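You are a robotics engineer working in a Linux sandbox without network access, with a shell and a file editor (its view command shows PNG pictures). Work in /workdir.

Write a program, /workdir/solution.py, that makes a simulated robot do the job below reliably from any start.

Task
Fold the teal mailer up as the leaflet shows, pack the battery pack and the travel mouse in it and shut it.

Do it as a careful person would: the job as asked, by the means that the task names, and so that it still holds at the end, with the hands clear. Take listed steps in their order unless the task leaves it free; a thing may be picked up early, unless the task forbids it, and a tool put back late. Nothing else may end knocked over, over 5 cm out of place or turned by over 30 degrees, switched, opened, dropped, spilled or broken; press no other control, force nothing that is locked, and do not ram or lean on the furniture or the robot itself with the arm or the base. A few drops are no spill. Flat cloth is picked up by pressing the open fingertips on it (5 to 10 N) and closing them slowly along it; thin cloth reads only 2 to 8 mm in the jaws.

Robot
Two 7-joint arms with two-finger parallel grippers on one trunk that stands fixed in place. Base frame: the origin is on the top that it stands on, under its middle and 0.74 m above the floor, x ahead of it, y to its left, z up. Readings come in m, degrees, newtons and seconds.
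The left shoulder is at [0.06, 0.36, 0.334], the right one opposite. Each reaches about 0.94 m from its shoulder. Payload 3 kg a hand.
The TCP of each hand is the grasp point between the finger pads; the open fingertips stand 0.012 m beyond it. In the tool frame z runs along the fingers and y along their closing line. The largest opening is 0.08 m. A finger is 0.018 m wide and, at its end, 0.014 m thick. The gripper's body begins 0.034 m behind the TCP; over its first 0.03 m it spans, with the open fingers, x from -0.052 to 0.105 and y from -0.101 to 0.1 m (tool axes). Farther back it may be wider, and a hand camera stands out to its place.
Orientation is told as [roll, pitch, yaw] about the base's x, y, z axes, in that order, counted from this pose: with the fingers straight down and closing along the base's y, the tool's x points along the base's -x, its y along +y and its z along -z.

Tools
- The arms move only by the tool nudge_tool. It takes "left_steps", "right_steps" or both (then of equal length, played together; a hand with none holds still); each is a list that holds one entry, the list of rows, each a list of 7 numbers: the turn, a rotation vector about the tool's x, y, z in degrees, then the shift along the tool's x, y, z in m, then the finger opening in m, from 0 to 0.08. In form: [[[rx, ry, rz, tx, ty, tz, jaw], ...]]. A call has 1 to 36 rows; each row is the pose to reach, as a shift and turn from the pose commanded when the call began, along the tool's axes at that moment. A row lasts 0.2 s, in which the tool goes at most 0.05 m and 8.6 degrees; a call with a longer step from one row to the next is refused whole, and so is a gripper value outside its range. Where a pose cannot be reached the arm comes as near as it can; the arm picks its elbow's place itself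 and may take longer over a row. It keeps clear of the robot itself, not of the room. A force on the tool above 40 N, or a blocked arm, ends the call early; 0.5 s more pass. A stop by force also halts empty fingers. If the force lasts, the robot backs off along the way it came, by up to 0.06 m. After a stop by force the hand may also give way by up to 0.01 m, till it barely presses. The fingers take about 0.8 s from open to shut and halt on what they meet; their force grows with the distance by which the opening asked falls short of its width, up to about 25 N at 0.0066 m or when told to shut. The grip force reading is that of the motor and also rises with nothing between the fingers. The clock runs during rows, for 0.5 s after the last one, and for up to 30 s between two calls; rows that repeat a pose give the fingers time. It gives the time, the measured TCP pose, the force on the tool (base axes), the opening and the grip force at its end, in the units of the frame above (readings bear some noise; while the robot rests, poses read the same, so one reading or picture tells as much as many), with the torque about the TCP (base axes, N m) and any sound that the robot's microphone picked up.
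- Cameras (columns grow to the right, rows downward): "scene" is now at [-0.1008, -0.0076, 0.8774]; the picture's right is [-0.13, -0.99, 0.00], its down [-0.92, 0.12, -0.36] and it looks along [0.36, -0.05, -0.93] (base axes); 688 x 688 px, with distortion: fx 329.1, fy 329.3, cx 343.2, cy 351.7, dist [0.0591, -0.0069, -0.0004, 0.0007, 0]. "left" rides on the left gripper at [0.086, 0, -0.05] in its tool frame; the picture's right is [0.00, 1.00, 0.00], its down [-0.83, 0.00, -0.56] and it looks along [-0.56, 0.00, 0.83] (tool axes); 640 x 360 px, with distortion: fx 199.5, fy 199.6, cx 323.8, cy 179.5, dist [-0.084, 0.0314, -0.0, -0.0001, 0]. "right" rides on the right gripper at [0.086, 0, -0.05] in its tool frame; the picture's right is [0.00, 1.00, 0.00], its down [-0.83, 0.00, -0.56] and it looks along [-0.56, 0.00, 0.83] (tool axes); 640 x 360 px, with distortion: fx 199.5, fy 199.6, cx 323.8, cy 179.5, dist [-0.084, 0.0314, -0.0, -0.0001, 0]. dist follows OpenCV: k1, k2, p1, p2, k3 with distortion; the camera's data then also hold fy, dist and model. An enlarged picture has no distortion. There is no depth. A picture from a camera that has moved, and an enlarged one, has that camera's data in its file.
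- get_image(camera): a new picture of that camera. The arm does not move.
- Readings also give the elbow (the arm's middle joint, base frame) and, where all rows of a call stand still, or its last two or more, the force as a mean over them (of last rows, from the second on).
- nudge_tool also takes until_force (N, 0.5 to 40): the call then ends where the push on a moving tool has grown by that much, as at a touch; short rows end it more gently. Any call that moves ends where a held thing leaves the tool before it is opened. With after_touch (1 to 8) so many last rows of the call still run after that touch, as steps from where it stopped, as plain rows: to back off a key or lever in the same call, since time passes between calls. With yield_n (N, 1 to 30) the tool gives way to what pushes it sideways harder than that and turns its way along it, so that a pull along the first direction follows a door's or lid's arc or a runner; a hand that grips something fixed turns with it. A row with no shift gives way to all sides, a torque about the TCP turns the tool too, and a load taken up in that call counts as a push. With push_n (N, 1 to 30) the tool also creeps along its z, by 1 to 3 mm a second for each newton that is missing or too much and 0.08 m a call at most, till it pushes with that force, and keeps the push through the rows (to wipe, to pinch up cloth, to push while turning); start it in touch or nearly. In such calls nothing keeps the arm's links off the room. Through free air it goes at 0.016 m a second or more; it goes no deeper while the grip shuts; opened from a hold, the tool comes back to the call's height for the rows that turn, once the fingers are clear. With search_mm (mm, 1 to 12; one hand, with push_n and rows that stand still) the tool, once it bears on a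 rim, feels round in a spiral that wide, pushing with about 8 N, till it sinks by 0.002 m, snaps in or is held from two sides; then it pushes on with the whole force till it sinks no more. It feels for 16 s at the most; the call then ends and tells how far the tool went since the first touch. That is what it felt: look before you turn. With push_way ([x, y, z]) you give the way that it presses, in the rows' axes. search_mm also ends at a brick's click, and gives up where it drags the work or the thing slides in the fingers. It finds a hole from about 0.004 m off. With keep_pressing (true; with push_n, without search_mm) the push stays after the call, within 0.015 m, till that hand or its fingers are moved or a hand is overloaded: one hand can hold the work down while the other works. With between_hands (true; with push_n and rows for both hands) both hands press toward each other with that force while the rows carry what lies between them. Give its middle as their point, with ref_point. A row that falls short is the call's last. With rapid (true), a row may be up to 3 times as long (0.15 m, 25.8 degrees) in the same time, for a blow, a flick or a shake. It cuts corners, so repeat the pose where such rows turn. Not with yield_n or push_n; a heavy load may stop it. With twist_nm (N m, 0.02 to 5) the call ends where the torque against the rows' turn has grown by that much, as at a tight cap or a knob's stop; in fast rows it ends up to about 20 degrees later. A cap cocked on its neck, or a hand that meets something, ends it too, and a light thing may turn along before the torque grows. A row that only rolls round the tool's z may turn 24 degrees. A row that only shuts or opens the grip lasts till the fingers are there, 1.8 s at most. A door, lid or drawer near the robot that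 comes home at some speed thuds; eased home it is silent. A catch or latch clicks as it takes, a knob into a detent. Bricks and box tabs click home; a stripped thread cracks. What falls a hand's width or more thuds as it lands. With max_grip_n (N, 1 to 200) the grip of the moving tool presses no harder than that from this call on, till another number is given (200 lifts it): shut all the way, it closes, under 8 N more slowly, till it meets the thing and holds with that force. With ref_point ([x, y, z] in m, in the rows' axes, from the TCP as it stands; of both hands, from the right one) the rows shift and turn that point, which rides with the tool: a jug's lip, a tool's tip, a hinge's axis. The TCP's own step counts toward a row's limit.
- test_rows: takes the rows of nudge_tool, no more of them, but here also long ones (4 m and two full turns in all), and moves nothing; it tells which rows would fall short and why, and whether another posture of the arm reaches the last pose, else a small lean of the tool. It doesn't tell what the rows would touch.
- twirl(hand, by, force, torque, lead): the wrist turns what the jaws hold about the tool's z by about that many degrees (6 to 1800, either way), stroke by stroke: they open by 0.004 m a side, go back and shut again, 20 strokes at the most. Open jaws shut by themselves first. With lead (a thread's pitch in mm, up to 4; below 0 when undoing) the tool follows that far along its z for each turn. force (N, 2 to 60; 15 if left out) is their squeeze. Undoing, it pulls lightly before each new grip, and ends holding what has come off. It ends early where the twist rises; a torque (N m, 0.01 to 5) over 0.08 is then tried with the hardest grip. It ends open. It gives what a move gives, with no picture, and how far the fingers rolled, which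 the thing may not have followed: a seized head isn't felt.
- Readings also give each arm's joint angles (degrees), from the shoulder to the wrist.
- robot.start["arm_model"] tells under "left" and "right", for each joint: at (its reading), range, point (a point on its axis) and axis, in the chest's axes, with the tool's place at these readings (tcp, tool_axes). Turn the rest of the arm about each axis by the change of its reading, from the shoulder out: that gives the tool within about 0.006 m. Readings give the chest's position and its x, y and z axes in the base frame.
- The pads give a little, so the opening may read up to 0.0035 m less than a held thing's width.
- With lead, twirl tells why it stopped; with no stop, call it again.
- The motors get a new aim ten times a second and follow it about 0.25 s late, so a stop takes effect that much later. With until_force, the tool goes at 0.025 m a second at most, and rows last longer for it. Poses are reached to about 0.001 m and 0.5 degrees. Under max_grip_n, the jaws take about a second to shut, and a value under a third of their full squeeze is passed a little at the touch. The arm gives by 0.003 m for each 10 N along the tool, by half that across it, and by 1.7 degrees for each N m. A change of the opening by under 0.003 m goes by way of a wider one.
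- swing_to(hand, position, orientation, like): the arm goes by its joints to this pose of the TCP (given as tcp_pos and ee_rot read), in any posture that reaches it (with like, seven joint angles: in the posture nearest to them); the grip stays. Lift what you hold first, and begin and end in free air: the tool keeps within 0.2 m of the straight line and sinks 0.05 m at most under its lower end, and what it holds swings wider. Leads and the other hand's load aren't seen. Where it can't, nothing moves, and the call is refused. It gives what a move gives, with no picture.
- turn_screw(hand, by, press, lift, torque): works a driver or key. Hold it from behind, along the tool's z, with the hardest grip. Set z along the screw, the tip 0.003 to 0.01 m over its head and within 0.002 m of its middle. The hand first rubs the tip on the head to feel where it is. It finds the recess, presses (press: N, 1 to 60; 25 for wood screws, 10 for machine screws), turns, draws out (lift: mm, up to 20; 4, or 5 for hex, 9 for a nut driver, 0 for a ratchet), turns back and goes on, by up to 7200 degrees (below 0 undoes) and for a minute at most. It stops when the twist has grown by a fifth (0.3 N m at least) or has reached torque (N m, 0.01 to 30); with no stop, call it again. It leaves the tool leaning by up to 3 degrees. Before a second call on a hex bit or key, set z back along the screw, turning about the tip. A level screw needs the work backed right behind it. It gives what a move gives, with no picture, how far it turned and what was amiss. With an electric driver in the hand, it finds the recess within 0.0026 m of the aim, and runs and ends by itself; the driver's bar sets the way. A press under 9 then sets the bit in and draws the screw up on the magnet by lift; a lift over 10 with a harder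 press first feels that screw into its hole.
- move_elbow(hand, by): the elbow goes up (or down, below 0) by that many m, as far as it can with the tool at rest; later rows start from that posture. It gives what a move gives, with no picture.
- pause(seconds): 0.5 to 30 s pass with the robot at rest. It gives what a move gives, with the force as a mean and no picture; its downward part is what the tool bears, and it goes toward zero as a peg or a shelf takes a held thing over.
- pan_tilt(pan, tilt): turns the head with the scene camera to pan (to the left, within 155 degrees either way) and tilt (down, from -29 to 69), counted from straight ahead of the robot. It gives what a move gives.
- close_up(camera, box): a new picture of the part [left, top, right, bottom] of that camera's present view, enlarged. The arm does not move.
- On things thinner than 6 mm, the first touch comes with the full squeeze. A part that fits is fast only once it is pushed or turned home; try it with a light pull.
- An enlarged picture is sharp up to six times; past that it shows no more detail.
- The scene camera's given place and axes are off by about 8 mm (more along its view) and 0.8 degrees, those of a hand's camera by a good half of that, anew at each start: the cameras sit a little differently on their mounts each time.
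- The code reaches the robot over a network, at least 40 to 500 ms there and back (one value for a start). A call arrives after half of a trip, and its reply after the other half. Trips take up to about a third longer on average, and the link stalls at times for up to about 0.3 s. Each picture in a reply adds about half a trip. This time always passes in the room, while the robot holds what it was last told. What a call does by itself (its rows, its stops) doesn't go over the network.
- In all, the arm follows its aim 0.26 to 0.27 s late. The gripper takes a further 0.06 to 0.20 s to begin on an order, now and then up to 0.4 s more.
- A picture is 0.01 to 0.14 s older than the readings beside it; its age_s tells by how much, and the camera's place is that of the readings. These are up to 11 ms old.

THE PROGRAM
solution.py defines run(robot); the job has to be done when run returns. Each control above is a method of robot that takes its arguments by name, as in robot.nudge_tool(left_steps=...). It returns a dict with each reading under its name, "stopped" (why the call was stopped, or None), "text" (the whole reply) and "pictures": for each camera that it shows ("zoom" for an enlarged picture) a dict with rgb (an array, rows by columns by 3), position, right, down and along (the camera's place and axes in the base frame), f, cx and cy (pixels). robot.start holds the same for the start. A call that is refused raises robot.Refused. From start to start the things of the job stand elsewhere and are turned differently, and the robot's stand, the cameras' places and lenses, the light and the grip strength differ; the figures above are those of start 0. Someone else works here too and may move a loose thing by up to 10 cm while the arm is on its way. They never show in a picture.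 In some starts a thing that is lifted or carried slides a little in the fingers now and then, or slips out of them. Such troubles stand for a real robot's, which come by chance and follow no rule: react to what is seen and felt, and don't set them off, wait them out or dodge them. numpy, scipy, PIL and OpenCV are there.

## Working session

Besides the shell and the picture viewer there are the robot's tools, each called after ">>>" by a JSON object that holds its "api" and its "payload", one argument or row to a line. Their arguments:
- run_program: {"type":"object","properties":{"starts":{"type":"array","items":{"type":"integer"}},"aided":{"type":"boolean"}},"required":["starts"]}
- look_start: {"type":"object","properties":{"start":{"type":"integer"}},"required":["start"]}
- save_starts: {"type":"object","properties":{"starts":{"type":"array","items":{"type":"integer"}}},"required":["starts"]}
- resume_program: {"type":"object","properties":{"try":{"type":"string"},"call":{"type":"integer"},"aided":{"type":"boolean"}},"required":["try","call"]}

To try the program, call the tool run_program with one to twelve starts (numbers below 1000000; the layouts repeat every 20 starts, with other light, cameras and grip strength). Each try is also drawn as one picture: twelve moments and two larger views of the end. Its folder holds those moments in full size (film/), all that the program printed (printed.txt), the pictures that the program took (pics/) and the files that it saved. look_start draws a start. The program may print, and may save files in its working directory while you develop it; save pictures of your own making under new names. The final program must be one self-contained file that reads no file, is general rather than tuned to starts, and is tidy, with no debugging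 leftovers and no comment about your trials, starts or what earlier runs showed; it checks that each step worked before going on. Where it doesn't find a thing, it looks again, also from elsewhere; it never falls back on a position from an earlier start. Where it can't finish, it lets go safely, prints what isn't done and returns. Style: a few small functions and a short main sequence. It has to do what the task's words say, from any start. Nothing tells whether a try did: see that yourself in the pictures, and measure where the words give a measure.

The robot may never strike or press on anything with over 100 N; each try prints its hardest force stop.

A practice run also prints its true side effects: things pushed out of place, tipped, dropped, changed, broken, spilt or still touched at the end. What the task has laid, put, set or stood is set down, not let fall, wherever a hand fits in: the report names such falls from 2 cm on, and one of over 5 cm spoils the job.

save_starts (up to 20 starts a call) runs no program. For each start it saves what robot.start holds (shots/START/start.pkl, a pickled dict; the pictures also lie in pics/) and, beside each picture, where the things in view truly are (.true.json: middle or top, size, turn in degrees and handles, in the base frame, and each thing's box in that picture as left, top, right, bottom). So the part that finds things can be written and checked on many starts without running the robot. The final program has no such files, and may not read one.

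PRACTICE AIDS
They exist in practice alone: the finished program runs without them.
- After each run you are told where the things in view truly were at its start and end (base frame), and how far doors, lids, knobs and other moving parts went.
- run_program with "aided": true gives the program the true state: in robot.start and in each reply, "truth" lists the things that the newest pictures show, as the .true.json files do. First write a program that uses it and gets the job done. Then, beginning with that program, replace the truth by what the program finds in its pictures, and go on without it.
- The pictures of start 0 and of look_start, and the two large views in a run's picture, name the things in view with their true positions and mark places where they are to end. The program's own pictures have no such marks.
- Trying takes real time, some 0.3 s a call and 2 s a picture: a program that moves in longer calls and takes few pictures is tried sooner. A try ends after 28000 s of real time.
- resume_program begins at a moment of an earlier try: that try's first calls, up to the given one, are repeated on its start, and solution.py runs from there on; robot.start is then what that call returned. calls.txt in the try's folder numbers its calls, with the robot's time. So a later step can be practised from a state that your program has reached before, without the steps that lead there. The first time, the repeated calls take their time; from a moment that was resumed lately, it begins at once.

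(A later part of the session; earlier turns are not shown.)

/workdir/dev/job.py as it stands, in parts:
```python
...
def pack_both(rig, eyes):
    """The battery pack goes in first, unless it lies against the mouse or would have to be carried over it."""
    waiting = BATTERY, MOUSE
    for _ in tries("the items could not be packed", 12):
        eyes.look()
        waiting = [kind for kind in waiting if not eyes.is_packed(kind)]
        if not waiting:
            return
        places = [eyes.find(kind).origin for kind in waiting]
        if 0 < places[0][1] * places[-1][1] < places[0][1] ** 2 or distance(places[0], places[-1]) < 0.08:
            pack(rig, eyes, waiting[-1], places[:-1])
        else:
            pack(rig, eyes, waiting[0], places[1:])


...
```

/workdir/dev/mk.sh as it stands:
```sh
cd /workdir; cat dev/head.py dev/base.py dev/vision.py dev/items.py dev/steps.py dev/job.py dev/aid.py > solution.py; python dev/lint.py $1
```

```bash
cd /workdir && sed -i 's/"the items could not be packed", 12/"the items could not be packed", 16/' dev/job.py && cat dev/vision.py && sh dev/mk.sh && cp solution.py dev/sol_087.py
```

```text
class View:
    """A picture freed of distortion, with its camera's place; `mount` is that camera's error: a turn and a shift."""

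    def __init__(self, picture, mount):
        self.mount = mount
        self.given = picture["position"], np.column_stack([picture["right"], picture["down"], picture["along"]])
        self.lens = np.array([[picture["f"], 0, picture["cx"]], [0, picture.get("fy", picture["f"]), picture["cy"]], [0, 0, 1]])
        rgb = cv2.undistort(picture["rgb"], self.lens, np.array(picture.get("dist", np.zeros(5))))
        self.rgb = cv2.GaussianBlur(rgb.astype(np.float32), (0, 0), 0.6)
        red, green, blue = np.moveaxis(self.rgb, 2, 0)
        self.cyan = (green + blue) / 2 - red
        self.teal = self.cyan / (red + green + blue + 15)

    def place(self):
        position, R = self.given
        return position + R @ self.mount[3:], R @ cv2.Rodrigues(self.mount[:3])[0]

    def project(self, points):
        position, R = self.place()
        seen = (points - position) @ R @ self.lens.T
        return seen[..., :2] / np.maximum(seen[..., 2:], 0.005)

    def on_level(self, pixels, height):
        """The points at that height which these pixels show."""
        position, R = self.place()
        rays = np.c_[pixels, np.ones(len(pixels))] @ np.linalg.inv(self.lens).T @ R.T
        return position + rays * (height - position[2]) / np.minimum(rays[:, 2:], -0.01)

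    def sample(self, image, pixels):
        return cv2.remap(image, pixels.astype(np.float32), None, cv2.INTER_LINEAR)


def panels():
    """The blank's panels: name, parent, the way from its crease into it, and its outline, starting at the crease."""
    def mirrored(half):
        return half + [(-x, y) for x, y in half[::-1]]

    def both_edges(half):
        return half + [(x, -y) for x, y in half[::-1]]

    ear = [(87.5, 57.5), (134, 57.5), (137.8, 61.5), (137.8, 96), (112.5, 109.6), (87.5, 111.2)]
    wing = [(80, 116), (88, 117.5), (96, 121), (104, 127), (112, 135.5), (121, 146), (129.7, 160.5), (129.7, 194), (80, 211.5)]
    corner = [(53 + 22 * cos(a), 249 + 22 * sin(a)) for a in (0, 22, 45, 68, 90)]
    found = [("floor", None, Y, mirrored([(90.7, -54), (90.7, 54)])),
             ("front wall", "floor", -Y, mirrored([(87.5, -54), (87.5, -112.8), (11, -112.8), (5.5, -102.8)])),
             ("back wall", "floor", Y, mirrored([(87.5, 54), (87.5, 113)])),
             ("lid", "back wall", Y, mirrored([(80, 113), (80, 218)])),
             ("tuck", "lid", Y, mirrored([(75, 218), *corner]))]
    for side, s in (("left", -1), ("right", 1)):
        for name, parent, outline in (("front ear", "front wall", [(x, -y) for x, y in ear]),
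                                      ("back ear", "back wall", ear),
                                      ("wing", "lid", wing),
                                      ("outer wall", "floor", both_edges([(90.7, 55.3), (150, 55.3)])),
                                      ("wall top", f"{side} outer wall", both_edges([(150, 51.7), (156.5, 51.7)])),
                                      ("inner wall", f"{side} wall top", both_edges([(156.5, 49.9), (214.3, 49.9)]))):
            found.append((f"{side} {name}", parent, s * X, [(s * x, y) for x, y in outline]))
    return found


class Mailer:
    """The mailer as hinged panels. Its state is x and y in mm, its heading, and the angle of each crease."""

    def __init__(self):
        self.names, parents, self.outs, outlines = zip(*panels())
        self.parents = [self.names.index(name) if name else None for name in parents]
        self.outlines = [np.c_[outline, np.full(len(outline), CARD / 2)] for outline in outlines]
        self.state = np.zeros(2 + len(self.names))
        self.loose = np.ones(len(self.names) - 1, bool)
        self.chart = np.full((600, 600), -1, np.int16)
        marks = []
        for index, outline in enumerate(self.outlines):
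            corners = outline[:, :2].astype(np.float32)
            cv2.fillPoly(self.chart, [np.round(corners + 300).astype(np.int32)], index)
            for start, end in zip(outline, np.roll(outline, -1, 0)):
                outward = unit(np.cross(end - start, Z)) * np.sign(cv2.contourArea(corners, True))
                count = int(np.linalg.norm(end - start) / 4)
                marks += [(index, start + (end - start) * (i + 0.5) / count, outward) for i in range(count)]
        self.owner, self.marks, self.outward = map(np.array, zip(*marks))
        beyond, parents = self.panel_at(self.marks + self.outward), np.array([-2, *self.parents[1:], -2])
        self.crease = np.where(parents[self.owner] == beyond, self.owner, np.where(parents[beyond] == self.owner, beyond, 0))

    def panel_at(self, points):
        column, row = np.clip(points + 300.5, 0, 599).astype(int).T[:2]
        return self.chart[row, column]

    def __getitem__(self, name):
        return self.state[2 + self.names.index(name)]

    def __setitem__(self, name, angle):
        self.state[2 + self.names.index(name)] = angle

    def expect(self, angles):
        for name, angle in angles.items():
            self[name] = angle

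    def frame(self):
        return Frame(self.state[:2] * MM, self.state[2])

    def put(self, frame):
        self.state[:3] = *frame.origin[:2] / MM, frame.yaw

    def unfolded(self, state):
        """For each panel, the turn and the shift that take it from the flat blank to where it is, in mm."""
        folds = Rotation.from_rotvec(np.vstack([Z, np.cross(self.outs[1:], Z)]) * state[2:, None], degrees=True).as_matrix()
        turns, shifts = [folds[0]], [np.r_[state[:2], 0]]
        for fold, parent, outline in zip(folds[1:], self.parents[1:], self.outlines[1:]):
            turns.append(turns[parent] @ fold)
            shifts.append(shifts[parent] + (turns[parent] - turns[-1]) @ outline[0])
        return np.array(turns), np.array(shifts)

    def placed(self, state, owner, points):
        turns, shifts = self.unfolded(state)
        return (np.einsum("nij,nj->ni", turns[owner], points) + shifts[owner]) * MM

    def in_sight(self, view):
        """The outline's marks on the faces that a camera sees, unless another panel hides them."""
        turns, shifts = self.unfolded(self.state)
        eyes = np.einsum("nji,nj->ni", turns, view.place()[0] / MM - shifts)
        marks = self.marks + np.outer(np.sign(eyes[self.owner, 2]), Z * CARD / 2)
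        points = self.placed(self.state, self.owner, marks) / MM
        sight = unit_rows(eyes[self.owner] - marks)
        clear = (np.abs(sight[:, 2]) > 0.15) & ((self.crease == 0) | (self.state[2 + self.crease] > 25))
        for index, eye in enumerate(eyes):
            there = (points - shifts[index]) @ turns[index]
            part = (CARD / 2 - there[:, 2]) / (eye[2] - there[:, 2])
            met = self.panel_at(there + part[:, None] * (eye - there))
            clear &= (met != index) | (part < 0.003) | (part > 1) | (self.owner == index)
        return self.owner[clear], marks[clear], self.outward[clear]

    def edges(self, view, within):
        """For each mark in sight, the nearest end of the teal across its edge, if there is one within so many mm."""
        owner, marks, outward = self.in_sight(view)
        points, beside, along = (self.placed(self.state, owner, marks + by) for by in (0, outward, np.cross(outward, Z)))
        pixels = view.project(points)
        across = unit_rows(view.project(along) - pixels)[:, ::-1] * (1, -1)
        across *= np.sign(np.sum(across * (view.project(beside) - pixels), 1))[:, None]
        scale = view.lens[0, 0] * MM / np.linalg.norm(points - view.place()[0], axis=1)
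        offsets = np.arange(-24, 25)
        lines = pixels[:, None] + across[:, None] * offsets[:, None]
        cyan, teal = view.sample(view.cyan, lines), view.sample(view.teal, lines)
        drop = np.roll(cyan, 1, 1) - np.roll(cyan, -1, 1)
        before, after, inside = np.roll(drop, 1, 1), np.roll(drop, -1, 1), np.roll(teal, 2, 1)
        ends = (drop > before) & (drop >= after) & (drop > 4) & (inside > TEAL) & (inside - np.roll(teal, -2, 1) > 0.1)
        ends &= np.abs(offsets) < np.minimum(within * scale + 1.5, 22)[:, None]
        rows, best = np.arange(len(marks)), np.argmin(np.where(ends, np.abs(offsets), 99), 1)
        peak = ((before - after) / np.minimum(before + after - 2 * drop, -1e-3) / 2)[rows, best]
        level = np.sum(across * pixels, 1) + offsets[best] + peak
        found = ends[rows, best] & np.all((pixels > 25) & (pixels < np.array(view.teal.shape[::-1]) - 25), 1)
        return Edges(view, *(a[found] for a in (owner, marks, across, level, 1 / np.hypot(0.6, 0.6 * scale))))

    def misses(self, state, edges):
        pixels = edges.view.project(self.placed(state, edges.owner, edges.marks))
        return (np.sum(edges.across * pixels, 1) - edges.level) * edges.weight

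    def fit(self, views, slack, mounts=()):
        """Move the state, each part within its slack, till the outline lies on the edges in the pictures.

        Cameras whose mounts are given are calibrated along with it."""
        free = np.flatnonzero(slack)
        spread = np.concatenate([slack[free], *[MOUNT_ERROR] * len(mounts)])
        prior = np.r_[self.state[free], np.zeros(6 * len(mounts))]
        values = np.concatenate([self.state[free], *mounts])

        def misses(values):
            self.state[free] = values[:len(free)]
            for mount, value in zip(mounts, values[len(free):].reshape(-1, 6)):
                mount[:] = value
            return np.concatenate([self.misses(self.state, edges) for edges in found])

        for within in (16, 12, 8, 5, 3, 2, 2):
            found = [self.edges(view, within) for view in views]
            slopes = np.column_stack([misses(values + change / 100) for change in np.diag(spread)])
            now = misses(values)
            slopes, step = (slopes - now[:, None]) * 100, np.zeros(len(values))
            for _ in range(5):
                trust = 0.2 / (1 + ((now + slopes @ step) / (within / 2)) ** 2)
                step = np.linalg.solve(slopes.T * trust @ slopes + np.eye(len(step)),
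                                       (prior - values) / spread - slopes.T * trust @ now)
            values = values + step * spread
            misses(values)

    def support(self, view):
        """The share of the outline in sight that lies on an edge in a picture."""
        return len(self.edges(view, 1).owner) / max(1, len(self.in_sight(view)[0]))

    def misfit(self, view):
        """By how many square mm the silhouette misses the teal in a picture; card that may be hidden counts less."""
        scale = view.lens[0, 0] * MM / np.linalg.norm(self.frame().origin - view.place()[0])
        shadow, teal, rim = self.shadow(view, np.asarray, view.teal.shape), view.teal > TEAL, np.ones((2 * round(2 * scale) + 1,) * 2)
        return (np.sum(teal > cv2.dilate(shadow, rim)) + np.sum(teal < cv2.erode(shadow, rim)) * 0.15) / scale ** 2

    def scan(self, views, name):
        """Set a panel to the angle that suits the pictures best; where they don't tell, to the one expected."""
        def matched(angle):
            self[name] = angle
            seen = sum(len(self.edges(view, 0.8).owner) - self.misfit(view) / 35 for view in views)
            return seen - min(abs(angle - expected), 30) * 0.4

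        expected = self[name]
        self[name] = max(range(-28, 130, 4), key=matched)

    def follow(self, views, changed):
        """Fit the state to new pictures; gives the support in the first of them."""
        for scanned in (changed, ()):
            self.fit(views, np.r_[8, 8, 3, np.where(np.abs(self.state[3:]) > 3, 5, 2) * self.loose])
            for name in scanned:
                self.scan(views, name)
        return self.support(views[0])

    def lock(self, angles):
        """Note that some panels are held at these angles for good."""
        self.expect(angles)
        self.loose[[self.names.index(name) - 1 for name in angles]] = False

    def shadow(self, view, to_pixels, shape):
        """The mailer's silhouette, drawn where a function puts its corners."""
        image = np.zeros(shape, np.uint8)
        for turned, shift, outline in zip(*self.unfolded(self.state), self.outlines):
            cv2.fillPoly(image, [np.round(to_pixels(view.project((outline @ turned.T + shift) * MM))).astype(np.int32)], 1)
        return image

    def search(self, view):
        """Find the mailer, folded as far as it is, anywhere on the table; in doubt, turned as it was."""
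        teal = (view.sample(view.teal, view.project(TABLE_GRID)) > TEAL).astype(np.float32)
        teal, best, was = cv2.copyMakeBorder(teal, 100, 100, 100, 100, cv2.BORDER_CONSTANT), (0, 0, 0), self.state[2]
        for yaw in range(0, 360, 3):
            self.put(Frame(PIVOT, yaw))
            shape = self.shadow(view, lambda p: (view.on_level(p, 0) - PIVOT)[:, 1::-1] / CELL + 100, (201, 201))
            scores = cv2.matchTemplate(teal, 2.0 * shape.astype(np.float32) - cv2.dilate(shape, np.ones((9, 9))), cv2.TM_CCORR)
            best = max(best, (scores.max() / shape.sum() - abs(wrap(yaw - was)) / 1500, scores.argmax(), yaw))
        self.put(Frame(TABLE_GRID.reshape(-1, 3)[best[1]], best[2]))
        return best[0]
lint ok 1875 lines
```

>>> {"api": "run_program", "payload": {
  "starts": [132,133,134,135,136,137,138,139,146,154,157,158],
  "aided": false
}}

```text
start 132: the program ran to its end; ended at 826 s after 418 calls; force stops 1, the hardest at 40 N; side effects: none; picture: runs/087_start132/film.png
truly, at the start (base frame, m): teal mailer middle [0.277, -0.026, 0.002], turned 120.0 degrees; battery pack middle [0.238, 0.323, 0.008], turned -106.0 degrees; teal mailer inside top [0.273, -0.028, 0.003], turned 120.0 degrees; travel mouse middle [0.305, -0.38, 0.013], turned 96.0 degrees; teal mailer left inner wall middle [0.369, -0.187, 0.002], turned to 0.0 degrees (shut 90.0, open 0.0); teal mailer left wall top middle [0.353, -0.159, 0.002], turned to 0.0 degrees (shut 90.0, open 0.0); teal mailer left front ear middle [0.403, -0.082, 0.002], turned to -0.0 degrees (shut 90.0, open 0.0); teal mailer left outer wall middle [0.337, -0.131, 0.002], turned to -0.0 degrees (shut 90.0, open 0.0); teal mailer left back ear middle [0.261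, -0.163, 0.002], turned to 0.0 degrees (shut 90.0, open 0.0)
truly, at the end (base frame, m): teal mailer middle [0.397, 0.002, 0.002], turned -90.0 degrees; teal mailer left wall top middle [0.398, 0.09, 0.061], turned to 88.7 degrees (shut 90.0, open 0.0); teal mailer right wall top middle [0.397, -0.086, 0.061], turned to 87.7 degrees (shut 90.0, open 0.0); teal mailer left outer wall middle [0.398, 0.093, 0.031], turned to 89.5 degrees (shut 90.0, open 0.0); teal mailer right outer wall middle [0.397, -0.089, 0.031], turned to 89.5 degrees (shut 90.0, open 0.0); teal mailer left inner wall middle [0.398, 0.086, 0.032], turned to 90.6 degrees (shut 90.0, open 0.0); teal mailer left lid wing middle [0.399, 0.08, 0.037], turned to 95.2 degrees (shut 90.0, open 0.0); teal mailer right inner wall middle [0.397, -0.082, 0.032], turned to 91.6 degrees (shut 90.0, open 0.0); teal mailer right lid wing middle [0.398, -0.074, 0.037], turned to 97.6 degrees (shut 90.0, open 0.0); red trackball ball middle [0.158, -0.46, 0.024], turned -156.0 degrees; small white dish middle [0.158, -0.46, 0.01], turned -156.0 degrees; teal mailer lid middle [0.398, 0.002, 0.058], turned to 91.6 degrees (shut 90.0, open 0.0); teal mailer back wall middle [0.451, 0.002, 0.031], turned to 90.9 degrees (shut 90.0, open 0.0); teal mailer tuck flap middle [0.346, 0.002, 0.03], turned to 87.9 degrees (shut 90.0, open 0.0); teal mailer front wall middle [0.343, 0.002, 0.031], turned to 89.5 degrees (shut 90.0, open 0.0)
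truly, parts that move: teal mailer left inner wall turns from 90 (shut) to 0 (open) degrees: 0 at the start, 0 to 119.5 on the way, 90.6 at the end; teal mailer left wall top turns from 90 (shut) to 0 (open) degrees: 0 at the start, -0.2 to 97.7 on the way, 88.7 at the end; teal mailer left front ear turns from 90 (shut) to 0 (open) degrees: -0 at the start, -24.1 to 161.8 on the way, 89.5 at the end; teal mailer left outer wall turns from 90 (shut) to 0 (open) degrees: -0 at the start, -0 to 90.5 on the way, 89.5 at the end; teal mailer left back ear turns from 90 (shut) to 0 (open) degrees: 0 at the start, 0 to 163.2 on the way, 89.5 at the end; teal mailer right front ear turns from 90 (shut) to 0 (open) degrees: -0 at the start, -24.1 to 161.1 on the way, 89.5 at the end; teal mailer right inner wall turns from 90 (shut) to 0 (open) degrees: 0 at the start, 0 to 119.3 on the way, 91.6 at the end; teal mailer right wall top turns from 90 (shut) to 0 (open) degrees: 0 at the start, -0.4 to 91.3 on the way, 87.7 at the end
The mailer is folded, packed and shut.

start 133: the program ran to its end; ended at 984 s after 408 calls; force stops 0; side effects: none; picture: runs/087_start133/film.png
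truly, at the start (base frame, m): teal mailer middle [0.331, -0.098, 0.002], turned 126.0 degrees; battery pack middle [0.352, 0.16, 0.008], turned 147.0 degrees; teal mailer inside top [0.328, -0.1, 0.003], turned 126.0 degrees; travel mouse middle [0.305, -0.48, 0.013], turned 96.0 degrees; teal mailer left inner wall middle [0.44, -0.248, 0.002], turned to 0.0 degrees (shut 90.0, open 0.0); teal mailer left wall top middle [0.421, -0.222, 0.002], turned to 0.0 degrees (shut 90.0, open 0.0); teal mailer left back ear middle [0.33, -0.236, 0.002], turned to 0.0 degrees (shut 90.0, open 0.0); teal mailer left outer wall middle [0.402, -0.195, 0.002], turned to -0.0 degrees (shut 90.0, open 0.0); teal mailer front wall middle [0.398, -0.049, 0.002], turned to 0.0 degrees (shut 90.0, open 0.0); teal mailer left lid wing middle [0.256, -0.277, 0.002], turned to 0.0 degrees (shut 90.0, open 0.0); teal mailer left front ear middle [0.463, -0.139, 0.002], turned to -0.0 degrees (shut 90.0, open 0.0); teal mailer right front ear middle [0.332, 0.04, 0.002], turned to -0.0 degrees (shut 90.0, open 0.0); teal mailer back wall middle [0.264, -0.147, 0.002], turned to -0.0 degrees (shut 90.0, open 0.0); teal mailer lid middle [0.197, -0.195, 0.002], turned to -0.0 degrees (shut 90.0, open 0.0); teal mailer right outer wall middle [0.26, 0.0, 0.002], turned to -0.0 degrees (shut 90.0, open 0.0)
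truly, at the end (base frame, m): teal mailer middle [0.396, -0.001, 0.002], turned -90.0 degrees; teal mailer right wall top middle [0.396, -0.088, 0.061], turned to 87.9 degrees (shut 90.0, open 0.0); teal mailer left wall top middle [0.397, 0.087, 0.061], turned to 87.9 degrees (shut 90.0, open 0.0); teal mailer right outer wall middle [0.396, -0.092, 0.031], turned to 89.5 degrees (shut 90.0, open 0.0); teal mailer left outer wall middle [0.397, 0.09, 0.031], turned to 89.5 degrees (shut 90.0, open 0.0); teal mailer right inner wall middle [0.396, -0.085, 0.032], turned to 91.4 degrees (shut 90.0, open 0.0); teal mailer left inner wall middle [0.397, 0.083, 0.032], turned to 91.4 degrees (shut 90.0, open 0.0); teal mailer right lid wing middle [0.397, -0.078, 0.037], turned to 96.1 degrees (shut 90.0, open 0.0); teal mailer left lid wing middle [0.398, 0.077, 0.037], turned to 94.3 degrees (shut 90.0, open 0.0); teal mailer lid middle [0.397, -0.001, 0.058], turned to 92.1 degrees (shut 90.0, open 0.0); teal mailer back wall middle [0.45, -0.001, 0.031], turned to 90.5 degrees (shut 90.0, open 0.0); teal mailer tuck flap middle [0.345, 0.0, 0.03], turned to 87.4 degrees (shut 90.0, open 0.0); teal mailer front wall middle [0.342, 0.0, 0.031], turned to 90.0 degrees (shut 90.0, open 0.0)
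truly, parts that move: teal mailer left inner wall turns from 90 (shut) to 0 (open) degrees: 0 at the start, 0 to 113.7 on the way, 91.4 at the end; teal mailer left wall top turns from 90 (shut) to 0 (open) degrees: 0 at the start, -0.3 to 90.8 on the way, 87.9 at the end; teal mailer left back ear turns from 90 (shut) to 0 (open) degrees: 0 at the start, 0 to 164.4 on the way, 89.5 at the end; teal mailer left outer wall turns from 90 (shut) to 0 (open) degrees: -0 at the start, -0 to 90.4 on the way, 89.5 at the end; teal mailer front wall turns from 90 (shut) to 0 (open) degrees: 0 at the start, 0 to 146.5 on the way, 90 at the end; teal mailer left lid wing turns from 90 (shut) to 0 (open) degrees: 0 at the start, 0 to 165 on the way, 94.3 at the end; teal mailer left front ear turns from 90 (shut) to 0 (open) degrees: -0 at the start, -23.5 to 164.5 on the way, 89.5 at the end; teal mailer right front ear turns from 90 (shut) to 0 (open) degrees: -0 at the start, -23.5 to 163.2 on the way, 89.5 at the end
The mailer is folded, packed and shut.

start 134: the program ran to its end; ended at 1093 s after 489 calls; force stops 2, the hardest at 40 N; side effects: none; picture: runs/087_start134/film.png
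truly, at the start (base frame, m): teal mailer middle [0.029, -0.159, 0.002], turned -91.0 degrees; battery pack middle [0.305, -0.357, 0.008], turned 94.0 degrees; teal mailer inside top [0.033, -0.159, 0.003], turned -91.0 degrees; travel mouse middle [0.238, 0.229, 0.013], turned -172.0 degrees; keypad leaflet middle [0.639, -0.19, 0.133], turned -90.0 degrees; trackball leaflet middle [0.639, -0.62, 0.133], turned -90.0 degrees; mailer leaflet middle [0.642, 0.249, 0.133], turned -92.0 degrees; teal mailer tuck flap middle [0.273, -0.162, 0.002], turned to -0.0 degrees (shut 90.0, open 0.0); teal mailer right lid wing middle [0.194, -0.262, 0.002], turned to 0.0 degrees (shut 90.0, open 0.0)
truly, at the end (base frame, m): teal mailer middle [0.396, 0.003, 0.002], turned -90.0 degrees; red trackball ball middle [0.272, 0.328, 0.024], turned 1.0 degrees; small white dish middle [0.272, 0.328, 0.01], turned 1.0 degrees; mailer leaflet middle [0.642, 0.249, 0.133], turned -92.0 degrees; keypad leaflet middle [0.643, -0.191, 0.133], turned -91.0 degrees; teal mailer left wall top middle [0.396, 0.091, 0.061], turned to 88.8 degrees (shut 90.0, open 0.0); blue test plug middle [0.408, 0.545, 0.006], turned -90.0 degrees; teal mailer right wall top middle [0.397, -0.084, 0.061], turned to 87.7 degrees (shut 90.0, open 0.0); teal mailer left outer wall middle [0.396, 0.095, 0.031], turned to 89.5 degrees (shut 90.0, open 0.0); teal mailer left inner wall middle [0.396, 0.087, 0.032], turned to 90.5 degrees (shut 90.0, open 0.0); teal mailer right outer wall middle [0.397, -0.088, 0.031], turned to 89.5 degrees (shut 90.0, open 0.0); teal mailer left lid wing middle [0.397, 0.081, 0.037], turned to 95.8 degrees (shut 90.0, open 0.0); teal mailer right inner wall middle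 [0.397, -0.08, 0.032], turned to 91.6 degrees (shut 90.0, open 0.0); teal mailer right lid wing middle [0.398, -0.074, 0.037], turned to 96.4 degrees (shut 90.0, open 0.0); blue test lead middle [0.309, 0.587, 0.003]; blue test plug middle [0.408, 0.629, 0.006], turned -90.0 degrees
truly, parts that move: teal mailer tuck flap turns from 90 (shut) to 0 (open) degrees: -0 at the start, -9.1 to 110.1 on the way, 87.5 at the end; teal mailer right lid wing turns from 90 (shut) to 0 (open) degrees: 0 at the start, -0.1 to 163.1 on the way, 96.4 at the end; teal mailer lid turns from 90 (shut) to 0 (open) degrees: -0 at the start, -13.7 to 92 on the way, 92 at the end; teal mailer right back ear turns from 90 (shut) to 0 (open) degrees: 0 at the start, 0 to 165.8 on the way, 89.5 at the end; teal mailer back wall turns from 90 (shut) to 0 (open) degrees: -0 at the start, -0 to 92.6 on the way, 90.6 at the end; teal mailer left lid wing turns from 90 (shut) to 0 (open) degrees: 0 at the start, -0.1 to 165.2 on the way, 95.8 at the end; teal mailer left back ear turns from 90 (shut) to 0 (open) degrees: 0 at the start, 0 to 164.2 on the way, 89.5 at the end; teal mailer left outer wall turns from 90 (shut) to 0 (open) degrees: -0 at the start, -0 to 90.4 on the way, 89.5 at the end
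The mailer is folded, packed and shut.

start 135: the program ran to its end; ended at 907 s after 448 calls; force stops 1, the hardest at 40 N; side effects: none; picture: runs/087_start135/film.png
truly, at the start (base frame, m): teal mailer middle [0.3, 0.21, 0.002], turned 75.0 degrees; battery pack middle [0.312, 0.546, 0.008], turned 105.0 degrees; teal mailer inside top [0.296, 0.211, 0.003], turned 75.0 degrees; travel mouse middle [0.164, -0.145, 0.013], turned -160.0 degrees; teal mailer right inner wall middle [0.347, 0.39, 0.002], turned to 0.0 degrees (shut 90.0, open 0.0); teal mailer right wall top middle [0.339, 0.358, 0.002], turned to 0.0 degrees (shut 90.0, open 0.0); teal mailer left front ear middle [0.351, 0.082, 0.002], turned to -0.0 degrees (shut 90.0, open 0.0); teal mailer right outer wall middle [0.331, 0.327, 0.002], turned to -0.0 degrees (shut 90.0, open 0.0); teal mailer right front ear middle [0.408, 0.297, 0.002], turned to -0.0 degrees (shut 90.0, open 0.0); teal mailer front wall middle [0.38, 0.189, 0.002], turned to 0.0 degrees (shut 90.0, open 0.0); teal mailer right back ear middle [0.249, 0.339, 0.002], turned to 0.0 degrees (shut 90.0, open 0.0); teal mailer left wall top middle [0.261, 0.062, 0.002], turned to 0.0 degrees (shut 90.0, open 0.0); teal mailer left outer wall middle [0.269, 0.094, 0.002], turned to -0.0 degrees (shut 90.0, open 0.0); teal mailer left inner wall middle [0.252, 0.031, 0.002], turned to 0.0 degrees (shut 90.0, open 0.0); teal mailer right lid wing middle [0.165, 0.35, 0.002], turned to 0.0 degrees (shut 90.0, open 0.0); teal mailer left back ear middle [0.192, 0.124, 0.002], turned to 0.0 degrees (shut 90.0, open 0.0)
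truly, at the end (base frame, m): teal mailer middle [0.355, 0.005, 0.002], turned -90.0 degrees; teal mailer left wall top middle [0.355, 0.093, 0.061], turned to 88.8 degrees (shut 90.0, open 0.0); teal mailer right wall top middle [0.355, -0.082, 0.061], turned to 88.1 degrees (shut 90.0, open 0.0); teal mailer left outer wall middle [0.355, 0.096, 0.031], turned to 89.5 degrees (shut 90.0, open 0.0); teal mailer left inner wall middle [0.355, 0.089, 0.032], turned to 90.5 degrees (shut 90.0, open 0.0); teal mailer left lid wing middle [0.356, 0.083, 0.037], turned to 94.5 degrees (shut 90.0, open 0.0); teal mailer right outer wall middle [0.355, -0.086, 0.031], turned to 89.5 degrees (shut 90.0, open 0.0); teal mailer right inner wall middle [0.355, -0.079, 0.032], turned to 91.2 degrees (shut 90.0, open 0.0); teal mailer right lid wing middle [0.356, -0.072, 0.037], turned to 95.4 degrees (shut 90.0, open 0.0); teal mailer lid middle [0.356, 0.005, 0.058], turned to 92.0 degrees (shut 90.0, open 0.0); teal mailer back wall middle [0.409, 0.005, 0.031], turned to 90.5 degrees (shut 90.0, open 0.0); teal mailer tuck flap middle [0.304, 0.005, 0.03], turned to 87.5 degrees (shut 90.0, open 0.0); teal mailer front wall middle [0.301, 0.005, 0.031], turned to 90.0 degrees (shut 90.0, open 0.0); red trackball ball middle [0.055, -0.201, 0.024], turned 176.0 degrees
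truly, parts that move: teal mailer right inner wall turns from 90 (shut) to 0 (open) degrees: 0 at the start, 0 to 118.8 on the way, 91.2 at the end; teal mailer right wall top turns from 90 (shut) to 0 (open) degrees: 0 at the start, -0.4 to 90.7 on the way, 88.1 at the end; teal mailer left front ear turns from 90 (shut) to 0 (open) degrees: -0 at the start, -24.3 to 163.2 on the way, 89.5 at the end; teal mailer right outer wall turns from 90 (shut) to 0 (open) degrees: -0 at the start, -0.1 to 90.5 on the way, 89.5 at the end; teal mailer right front ear turns from 90 (shut) to 0 (open) degrees: -0 at the start, -24.3 to 162.5 on the way, 89.5 at the end; teal mailer front wall turns from 90 (shut) to 0 (open) degrees: 0 at the start, 0 to 146.8 on the way, 90 at the end; teal mailer right back ear turns from 90 (shut) to 0 (open) degrees: 0 at the start, 0 to 163.6 on the way, 89.5 at the end; teal mailer left wall top turns from 90 (shut) to 0 (open) degrees: 0 at the start, -0.2 to 97.7 on the way, 88.8 at the end
The mailer is folded, packed and shut.

start 136: the program ran to its end; ended at 965 s after 430 calls; force stops 1, the hardest at 42 N; side effects: none; picture: runs/087_start136/film.png
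truly, at the start (base frame, m): teal mailer middle [0.213, -0.109, 0.002], turned 78.0 degrees; battery pack middle [0.313, 0.149, 0.008], turned -175.0 degrees; teal mailer inside top [0.209, -0.108, 0.003], turned 78.0 degrees; travel mouse middle [0.255, -0.48, 0.013], turned 96.0 degrees; teal mailer left front ear middle [0.27, -0.235, 0.002], turned to -0.0 degrees (shut 90.0, open 0.0); teal mailer left inner wall middle [0.174, -0.29, 0.002], turned to 0.0 degrees (shut 90.0, open 0.0); teal mailer right front ear middle [0.317, -0.017, 0.002], turned to -0.0 degrees (shut 90.0, open 0.0); teal mailer left wall top middle [0.181, -0.259, 0.002], turned to 0.0 degrees (shut 90.0, open 0.0); teal mailer front wall middle [0.295, -0.126, 0.002], turned to 0.0 degrees (shut 90.0, open 0.0); teal mailer left outer wall middle [0.188, -0.227, 0.002], turned to -0.0 degrees (shut 90.0, open 0.0); teal mailer right outer wall middle [0.239, 0.009, 0.002], turned to -0.0 degrees (shut 90.0, open 0.0); teal mailer right wall top middle [0.245, 0.041, 0.002], turned to 0.0 degrees (shut 90.0, open 0.0); teal mailer right inner wall middle [0.252, 0.073, 0.002], turned to 0.0 degrees (shut 90.0, open 0.0)
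truly, at the end (base frame, m): teal mailer right wall top middle [0.358, -0.09, 0.061], turned to 88.0 degrees (shut 90.0, open 0.0); teal mailer left wall top middle [0.355, 0.085, 0.061], turned to 88.6 degrees (shut 90.0, open 0.0); teal mailer right outer wall middle [0.359, -0.094, 0.031], turned to 89.5 degrees (shut 90.0, open 0.0); teal mailer left outer wall middle [0.354, 0.088, 0.031], turned to 89.5 degrees (shut 90.0, open 0.0); teal mailer right inner wall middle [0.358, -0.087, 0.032], turned to 91.3 degrees (shut 90.0, open 0.0); teal mailer right lid wing middle [0.359, -0.08, 0.037], turned to 96.3 degrees (shut 90.0, open 0.0); teal mailer left inner wall middle [0.355, 0.081, 0.032], turned to 90.7 degrees (shut 90.0, open 0.0); teal mailer left lid wing middle [0.356, 0.075, 0.037], turned to 95.9 degrees (shut 90.0, open 0.0); teal mailer lid middle [0.357, -0.003, 0.058], turned to 91.2 degrees (shut 90.0, open 0.0); teal mailer back wall middle [0.41, -0.002, 0.031], turned to 91.3 degrees (shut 90.0, open 0.0); teal mailer tuck flap middle [0.305, -0.004, 0.03], turned to 88.3 degrees (shut 90.0, open 0.0); teal mailer front wall middle [0.301, -0.004, 0.031], turned to 87.5 degrees (shut 90.0, open 0.0); red trackball ball middle [0.094, -0.55, 0.024], turned -147.0 degrees
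truly, parts that move: teal mailer left front ear turns from 90 (shut) to 0 (open) degrees: -0 at the start, -22 to 163.5 on the way, 89.4 at the end; teal mailer left inner wall turns from 90 (shut) to 0 (open) degrees: 0 at the start, 0 to 112.7 on the way, 90.7 at the end; teal mailer right front ear turns from 90 (shut) to 0 (open) degrees: -0 at the start, -22 to 163.2 on the way, 89.5 at the end; teal mailer left wall top turns from 90 (shut) to 0 (open) degrees: 0 at the start, -0.2 to 94.7 on the way, 88.6 at the end; teal mailer front wall turns from 90 (shut) to 0 (open) degrees: 0 at the start, 0 to 146 on the way, 87.5 at the end; teal mailer left outer wall turns from 90 (shut) to 0 (open) degrees: -0 at the start, -0 to 90.5 on the way, 89.5 at the end; teal mailer right outer wall turns from 90 (shut) to 0 (open) degrees: -0 at the start, -0.1 to 90.5 on the way, 89.5 at the end; teal mailer right wall top turns from 90 (shut) to 0 (open) degrees: 0 at the start, -0.5 to 91.3 on the way, 88 at the end
The mailer is folded, packed and shut.

start 137: the program ran to its end; ended at 910 s after 433 calls; force stops 0; side effects: none; picture: runs/087_start137/film.png
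truly, at the start (base frame, m): teal mailer middle [0.305, -0.087, 0.002], turned 103.0 degrees; battery pack middle [0.339, 0.166, 0.008], turned 170.0 degrees; teal mailer inside top [0.301, -0.088, 0.003], turned 103.0 degrees; travel mouse middle [0.305, -0.48, 0.013], turned 96.0 degrees; teal mailer front wall middle [0.386, -0.068, 0.002], turned to 0.0 degrees (shut 90.0, open 0.0); teal mailer right front ear middle [0.36, 0.04, 0.002], turned to -0.0 degrees (shut 90.0, open 0.0); teal mailer left inner wall middle [0.348, -0.268, 0.002], turned to 0.0 degrees (shut 90.0, open 0.0); teal mailer left wall top middle [0.34, -0.236, 0.002], turned to 0.0 degrees (shut 90.0, open 0.0); teal mailer left front ear middle [0.411, -0.176, 0.002], turned to -0.0 degrees (shut 90.0, open 0.0); teal mailer left outer wall middle [0.333, -0.204, 0.002], turned to -0.0 degrees (shut 90.0, open 0.0); teal mailer right outer wall middle [0.278, 0.03, 0.002], turned to -0.0 degrees (shut 90.0, open 0.0); teal mailer left back ear middle [0.251, -0.214, 0.002], turned to 0.0 degrees (shut 90.0, open 0.0); teal mailer right wall top middle [0.27, 0.062, 0.002], turned to 0.0 degrees (shut 90.0, open 0.0); teal mailer right inner wall middle [0.263, 0.094, 0.002], turned to 0.0 degrees (shut 90.0, open 0.0); teal mailer left lid wing middle [0.167, -0.223, 0.002], turned to 0.0 degrees (shut 90.0, open 0.0); teal mailer back wall middle [0.224, -0.106, 0.002], turned to -0.0 degrees (shut 90.0, open 0.0)
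truly, at the end (base frame, m): teal mailer middle [0.397, -0.002, 0.002], turned -91.0 degrees; teal mailer right wall top middle [0.397, -0.09, 0.061], turned to 87.8 degrees (shut 90.0, open 0.0); teal mailer left wall top middle [0.398, 0.086, 0.061], turned to 87.7 degrees (shut 90.0, open 0.0); teal mailer right outer wall middle [0.397, -0.093, 0.031], turned to 89.5 degrees (shut 90.0, open 0.0); teal mailer left outer wall middle [0.398, 0.089, 0.031], turned to 89.5 degrees (shut 90.0, open 0.0); teal mailer right inner wall middle [0.397, -0.086, 0.032], turned to 91.5 degrees (shut 90.0, open 0.0); teal mailer left inner wall middle [0.398, 0.082, 0.032], turned to 91.6 degrees (shut 90.0, open 0.0); teal mailer right lid wing middle [0.398, -0.079, 0.037], turned to 97.5 degrees (shut 90.0, open 0.0); teal mailer left lid wing middle [0.399, 0.076, 0.037], turned to 94.9 degrees (shut 90.0, open 0.0); teal mailer lid middle [0.398, -0.002, 0.058], turned to 91.5 degrees (shut 90.0, open 0.0); teal mailer back wall middle [0.451, -0.002, 0.031], turned to 91.0 degrees (shut 90.0, open 0.0); teal mailer tuck flap middle [0.346, -0.001, 0.03], turned to 88.0 degrees (shut 90.0, open 0.0); teal mailer front wall middle [0.343, -0.001, 0.031], turned to 89.4 degrees (shut 90.0, open 0.0); red trackball ball middle [0.101, -0.564, 0.024], turned 166.0 degrees
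truly, parts that move: teal mailer front wall turns from 90 (shut) to 0 (open) degrees: 0 at the start, 0 to 146.4 on the way, 89.4 at the end; teal mailer right front ear turns from 90 (shut) to 0 (open) degrees: -0 at the start, -23.2 to 162.4 on the way, 89.5 at the end; teal mailer left inner wall turns from 90 (shut) to 0 (open) degrees: 0 at the start, 0 to 112.6 on the way, 91.6 at the end; teal mailer left wall top turns from 90 (shut) to 0 (open) degrees: 0 at the start, -0.2 to 97.5 on the way, 87.7 at the end; teal mailer left front ear turns from 90 (shut) to 0 (open) degrees: -0 at the start, -23.2 to 163.5 on the way, 89.5 at the end; teal mailer left outer wall turns from 90 (shut) to 0 (open) degrees: -0 at the start, -0 to 90.5 on the way, 89.5 at the end; teal mailer right outer wall turns from 90 (shut) to 0 (open) degrees: -0 at the start, -10.3 to 90.5 on the way, 89.5 at the end; teal mailer left back ear turns from 90 (shut) to 0 (open) degrees: 0 at the start, 0 to 164.6 on the way, 89.4 at the end
The mailer is folded, packed and shut.

start 138: the program ran to its end; ended at 816 s after 411 calls; force stops 1, the hardest at 40 N; side effects: none; picture: runs/087_start138/film.png
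truly, at the start (base frame, m): teal mailer middle [0.28, -0.054, 0.002], turned 87.0 degrees; battery pack middle [0.104, 0.174, 0.008], turned -4.0 degrees; teal mailer inside top [0.276, -0.054, 0.003], turned 87.0 degrees; travel mouse middle [0.305, -0.38, 0.013], turned 96.0 degrees; teal mailer right front ear middle [0.368, 0.053, 0.002], turned to -0.0 degrees (shut 90.0, open 0.0); teal mailer front wall middle [0.363, -0.058, 0.002], turned to 0.0 degrees (shut 90.0, open 0.0); teal mailer left inner wall middle [0.27, -0.239, 0.002], turned to 0.0 degrees (shut 90.0, open 0.0); teal mailer left front ear middle [0.356, -0.169, 0.002], turned to -0.0 degrees (shut 90.0, open 0.0); teal mailer right outer wall middle [0.286, 0.066, 0.002], turned to -0.0 degrees (shut 90.0, open 0.0); teal mailer right wall top middle [0.288, 0.099, 0.002], turned to 0.0 degrees (shut 90.0, open 0.0); teal mailer right inner wall middle [0.29, 0.131, 0.002], turned to 0.0 degrees (shut 90.0, open 0.0); teal mailer left wall top middle [0.272, -0.207, 0.002], turned to 0.0 degrees (shut 90.0, open 0.0); teal mailer left outer wall middle [0.274, -0.174, 0.002], turned to -0.0 degrees (shut 90.0, open 0.0)
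truly, at the end (base frame, m): teal mailer middle [0.4, 0.003, 0.002], turned -90.0 degrees; teal mailer left wall top middle [0.399, 0.091, 0.061], turned to 87.3 degrees (shut 90.0, open 0.0); teal mailer right wall top middle [0.4, -0.084, 0.061], turned to 87.2 degrees (shut 90.0, open 0.0); teal mailer left outer wall middle [0.399, 0.094, 0.031], turned to 89.5 degrees (shut 90.0, open 0.0); teal mailer right outer wall middle [0.401, -0.088, 0.031], turned to 89.5 degrees (shut 90.0, open 0.0); teal mailer left inner wall middle [0.399, 0.087, 0.032], turned to 92.0 degrees (shut 90.0, open 0.0); teal mailer left lid wing middle [0.4, 0.081, 0.037], turned to 95.0 degrees (shut 90.0, open 0.0); teal mailer right inner wall middle [0.4, -0.081, 0.032], turned to 92.1 degrees (shut 90.0, open 0.0); teal mailer right lid wing middle [0.401, -0.073, 0.037], turned to 97.6 degrees (shut 90.0, open 0.0); teal mailer lid middle [0.4, 0.003, 0.058], turned to 91.6 degrees (shut 90.0, open 0.0); teal mailer back wall middle [0.453, 0.004, 0.031], turned to 90.9 degrees (shut 90.0, open 0.0); teal mailer tuck flap middle [0.349, 0.003, 0.03], turned to 87.9 degrees (shut 90.0, open 0.0); teal mailer front wall middle [0.346, 0.003, 0.031], turned to 89.5 degrees (shut 90.0, open 0.0); red trackball ball middle [0.133, -0.527, 0.024], turned -153.0 degrees; small white dish middle [0.133, -0.527, 0.01], turned -153.0 degrees
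truly, parts that move: teal mailer right front ear turns from 90 (shut) to 0 (open) degrees: -0 at the start, -25.3 to 161.1 on the way, 89.5 at the end; teal mailer front wall turns from 90 (shut) to 0 (open) degrees: 0 at the start, 0 to 147.1 on the way, 89.5 at the end; teal mailer left inner wall turns from 90 (shut) to 0 (open) degrees: 0 at the start, 0 to 119.8 on the way, 92 at the end; teal mailer left front ear turns from 90 (shut) to 0 (open) degrees: -0 at the start, -25.3 to 162.8 on the way, 89.5 at the end; teal mailer right outer wall turns from 90 (shut) to 0 (open) degrees: -0 at the start, -0 to 90.4 on the way, 89.5 at the end; teal mailer right wall top turns from 90 (shut) to 0 (open) degrees: 0 at the start, -0.3 to 91.5 on the way, 87.2 at the end; teal mailer right inner wall turns from 90 (shut) to 0 (open) degrees: 0 at the start, 0 to 119.9 on the way, 92.1 at the end; teal mailer left wall top turns from 90 (shut) to 0 (open) degrees: 0 at the start, -0.2 to 97.7 on the way, 87.3 at the end
The mailer is folded, packed and shut.

start 139: the program ran to its end; ended at 886 s after 402 calls; force stops 0; side effects: none; picture: runs/087_start139/film.png
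truly, at the start (base frame, m): teal mailer middle [0.344, -0.028, 0.002], turned 117.0 degrees; battery pack middle [0.414, 0.239, 0.008], turned 117.0 degrees; teal mailer inside top [0.34, -0.03, 0.003], turned 117.0 degrees; travel mouse middle [0.249, -0.382, 0.013], turned 96.0 degrees; teal mailer left inner wall middle [0.429, -0.193, 0.002], turned to 0.0 degrees (shut 90.0, open 0.0); teal mailer left wall top middle [0.414, -0.165, 0.002], turned to 0.0 degrees (shut 90.0, open 0.0); teal mailer left outer wall middle [0.399, -0.135, 0.002], turned to -0.0 degrees (shut 90.0, open 0.0); teal mailer front wall middle [0.418, 0.01, 0.002], turned to 0.0 degrees (shut 90.0, open 0.0); teal mailer left front ear middle [0.468, -0.089, 0.002], turned to -0.0 degrees (shut 90.0, open 0.0); teal mailer left back ear middle [0.322, -0.165, 0.002], turned to 0.0 degrees (shut 90.0, open 0.0); teal mailer right front ear middle [0.366, 0.108, 0.002], turned to -0.0 degrees (shut 90.0, open 0.0); teal mailer left lid wing middle [0.242, -0.194, 0.002], turned to 0.0 degrees (shut 90.0, open 0.0); teal mailer right outer wall middle [0.288, 0.079, 0.002], turned to -0.0 degrees (shut 90.0, open 0.0); teal mailer right wall top middle [0.273, 0.108, 0.002], turned to 0.0 degrees (shut 90.0, open 0.0); teal mailer back wall middle [0.269, -0.067, 0.002], turned to -0.0 degrees (shut 90.0, open 0.0); teal mailer right inner wall middle [0.259, 0.137, 0.002], turned to 0.0 degrees (shut 90.0, open 0.0)
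truly, at the end (base frame, m): teal mailer middle [0.4, -0.001, 0.002], turned -91.0 degrees; teal mailer right wall top middle [0.399, -0.088, 0.061], turned to 87.9 degrees (shut 90.0, open 0.0); teal mailer left wall top middle [0.401, 0.087, 0.061], turned to 88.7 degrees (shut 90.0, open 0.0); teal mailer right outer wall middle [0.399, -0.092, 0.031], turned to 89.5 degrees (shut 90.0, open 0.0); teal mailer left outer wall middle [0.401, 0.09, 0.031], turned to 89.5 degrees (shut 90.0, open 0.0); teal mailer right inner wall middle [0.399, -0.085, 0.032], turned to 91.4 degrees (shut 90.0, open 0.0); teal mailer left inner wall middle [0.401, 0.083, 0.032], turned to 90.6 degrees (shut 90.0, open 0.0); teal mailer right lid wing middle [0.4, -0.077, 0.037], turned to 98.0 degrees (shut 90.0, open 0.0); teal mailer left lid wing middle [0.402, 0.077, 0.037], turned to 95.8 degrees (shut 90.0, open 0.0); red trackball ball middle [0.171, -0.515, 0.024], turned -159.0 degrees; small white dish middle [0.171, -0.515, 0.01], turned -159.0 degrees; teal mailer lid middle [0.401, -0.001, 0.058], turned to 91.6 degrees (shut 90.0, open 0.0); teal mailer back wall middle [0.453, -0.001, 0.031], turned to 90.9 degrees (shut 90.0, open 0.0); teal mailer tuck flap middle [0.349, 0.0, 0.03], turned to 87.9 degrees (shut 90.0, open 0.0); teal mailer front wall middle [0.346, 0.0, 0.031], turned to 89.5 degrees (shut 90.0, open 0.0)
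truly, parts that move: teal mailer left inner wall turns from 90 (shut) to 0 (open) degrees: 0 at the start, 0 to 115.6 on the way, 90.6 at the end; teal mailer left wall top turns from 90 (shut) to 0 (open) degrees: 0 at the start, -0.2 to 90.9 on the way, 88.7 at the end; teal mailer left outer wall turns from 90 (shut) to 0 (open) degrees: -0 at the start, -0 to 90.4 on the way, 89.5 at the end; teal mailer front wall turns from 90 (shut) to 0 (open) degrees: 0 at the start, 0 to 147.4 on the way, 89.5 at the end; teal mailer left front ear turns from 90 (shut) to 0 (open) degrees: -0 at the start, -26.2 to 163.2 on the way, 89.5 at the end; teal mailer left back ear turns from 90 (shut) to 0 (open) degrees: 0 at the start, 0 to 164.4 on the way, 89.5 at the end; teal mailer right front ear turns from 90 (shut) to 0 (open) degrees: -0 at the start, -26.2 to 163.4 on the way, 89.5 at the end; teal mailer left lid wing turns from 90 (shut) to 0 (open) degrees: 0 at the start, 0 to 163 on the way, 95.8 at the end
The mailer is folded, packed and shut.

start 146: the program ran to its end; ended at 1094 s after 478 calls; force stops 0; side effects: none; picture: runs/087_start146/film.png
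truly, at the start (base frame, m): teal mailer middle [0.138, -0.151, 0.002], turned -74.0 degrees; battery pack middle [0.279, -0.453, 0.008], turned -140.0 degrees; teal mailer inside top [0.142, -0.15, 0.003], turned -74.0 degrees; travel mouse middle [0.115, 0.177, 0.013], turned -86.0 degrees; keypad leaflet middle [0.639, -0.19, 0.133], turned -90.0 degrees; mailer leaflet middle [0.639, 0.24, 0.133], turned -90.0 degrees; teal mailer tuck flap middle [0.373, -0.086, 0.002], turned to -0.0 degrees (shut 90.0, open 0.0); teal mailer right inner wall middle [0.188, -0.33, 0.002], turned to 0.0 degrees (shut 90.0, open 0.0); teal mailer right lid wing middle [0.325, -0.204, 0.002], turned to 0.0 degrees (shut 90.0, open 0.0); teal mailer right back ear middle [0.247, -0.236, 0.002], turned to 0.0 degrees (shut 90.0, open 0.0); trackball leaflet middle [0.639, -0.62, 0.133], turned -90.0 degrees; teal mailer right wall top middle [0.179, -0.299, 0.002], turned to 0.0 degrees (shut 90.0, open 0.0); teal mailer right outer wall middle [0.17, -0.267, 0.002], turned to -0.0 degrees (shut 90.0, open 0.0); teal mailer lid middle [0.297, -0.107, 0.002], turned to -0.0 degrees (shut 90.0, open 0.0); teal mailer left lid wing middle [0.271, -0.009, 0.002], turned to 0.0 degrees (shut 90.0, open 0.0); teal mailer right front ear middle [0.089, -0.28, 0.002], turned to -0.0 degrees (shut 90.0, open 0.0)
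truly, at the end (base frame, m): teal mailer middle [0.396, -0.001, 0.002], turned -90.0 degrees; mailer leaflet middle [0.639, 0.24, 0.133], turned -90.0 degrees; red trackball ball middle [0.24, 0.294, 0.024], turned 5.0 degrees; small white dish middle [0.24, 0.294, 0.01], turned 5.0 degrees; keypad leaflet middle [0.639, -0.19, 0.133], turned -90.0 degrees; teal mailer right wall top middle [0.396, -0.089, 0.061], turned to 88.9 degrees (shut 90.0, open 0.0); teal mailer left wall top middle [0.396, 0.087, 0.061], turned to 88.4 degrees (shut 90.0, open 0.0); blue test plug middle [0.408, 0.545, 0.006], turned -90.0 degrees; teal mailer right outer wall middle [0.396, -0.092, 0.031], turned to 89.5 degrees (shut 90.0, open 0.0); teal mailer left outer wall middle [0.396, 0.09, 0.031], turned to 89.5 degrees (shut 90.0, open 0.0); teal mailer right inner wall middle [0.396, -0.085, 0.032], turned to 90.4 degrees (shut 90.0, open 0.0); teal mailer left inner wall middle [0.396, 0.083, 0.032], turned to 90.9 degrees (shut 90.0, open 0.0); teal mailer right lid wing middle [0.398, -0.078, 0.037], turned to 97.1 degrees (shut 90.0, open 0.0); teal mailer left lid wing middle [0.398, 0.076, 0.037], turned to 95.7 degrees (shut 90.0, open 0.0); blue test lead middle [0.309, 0.587, 0.003]; blue test plug middle [0.408, 0.629, 0.006], turned -90.0 degrees
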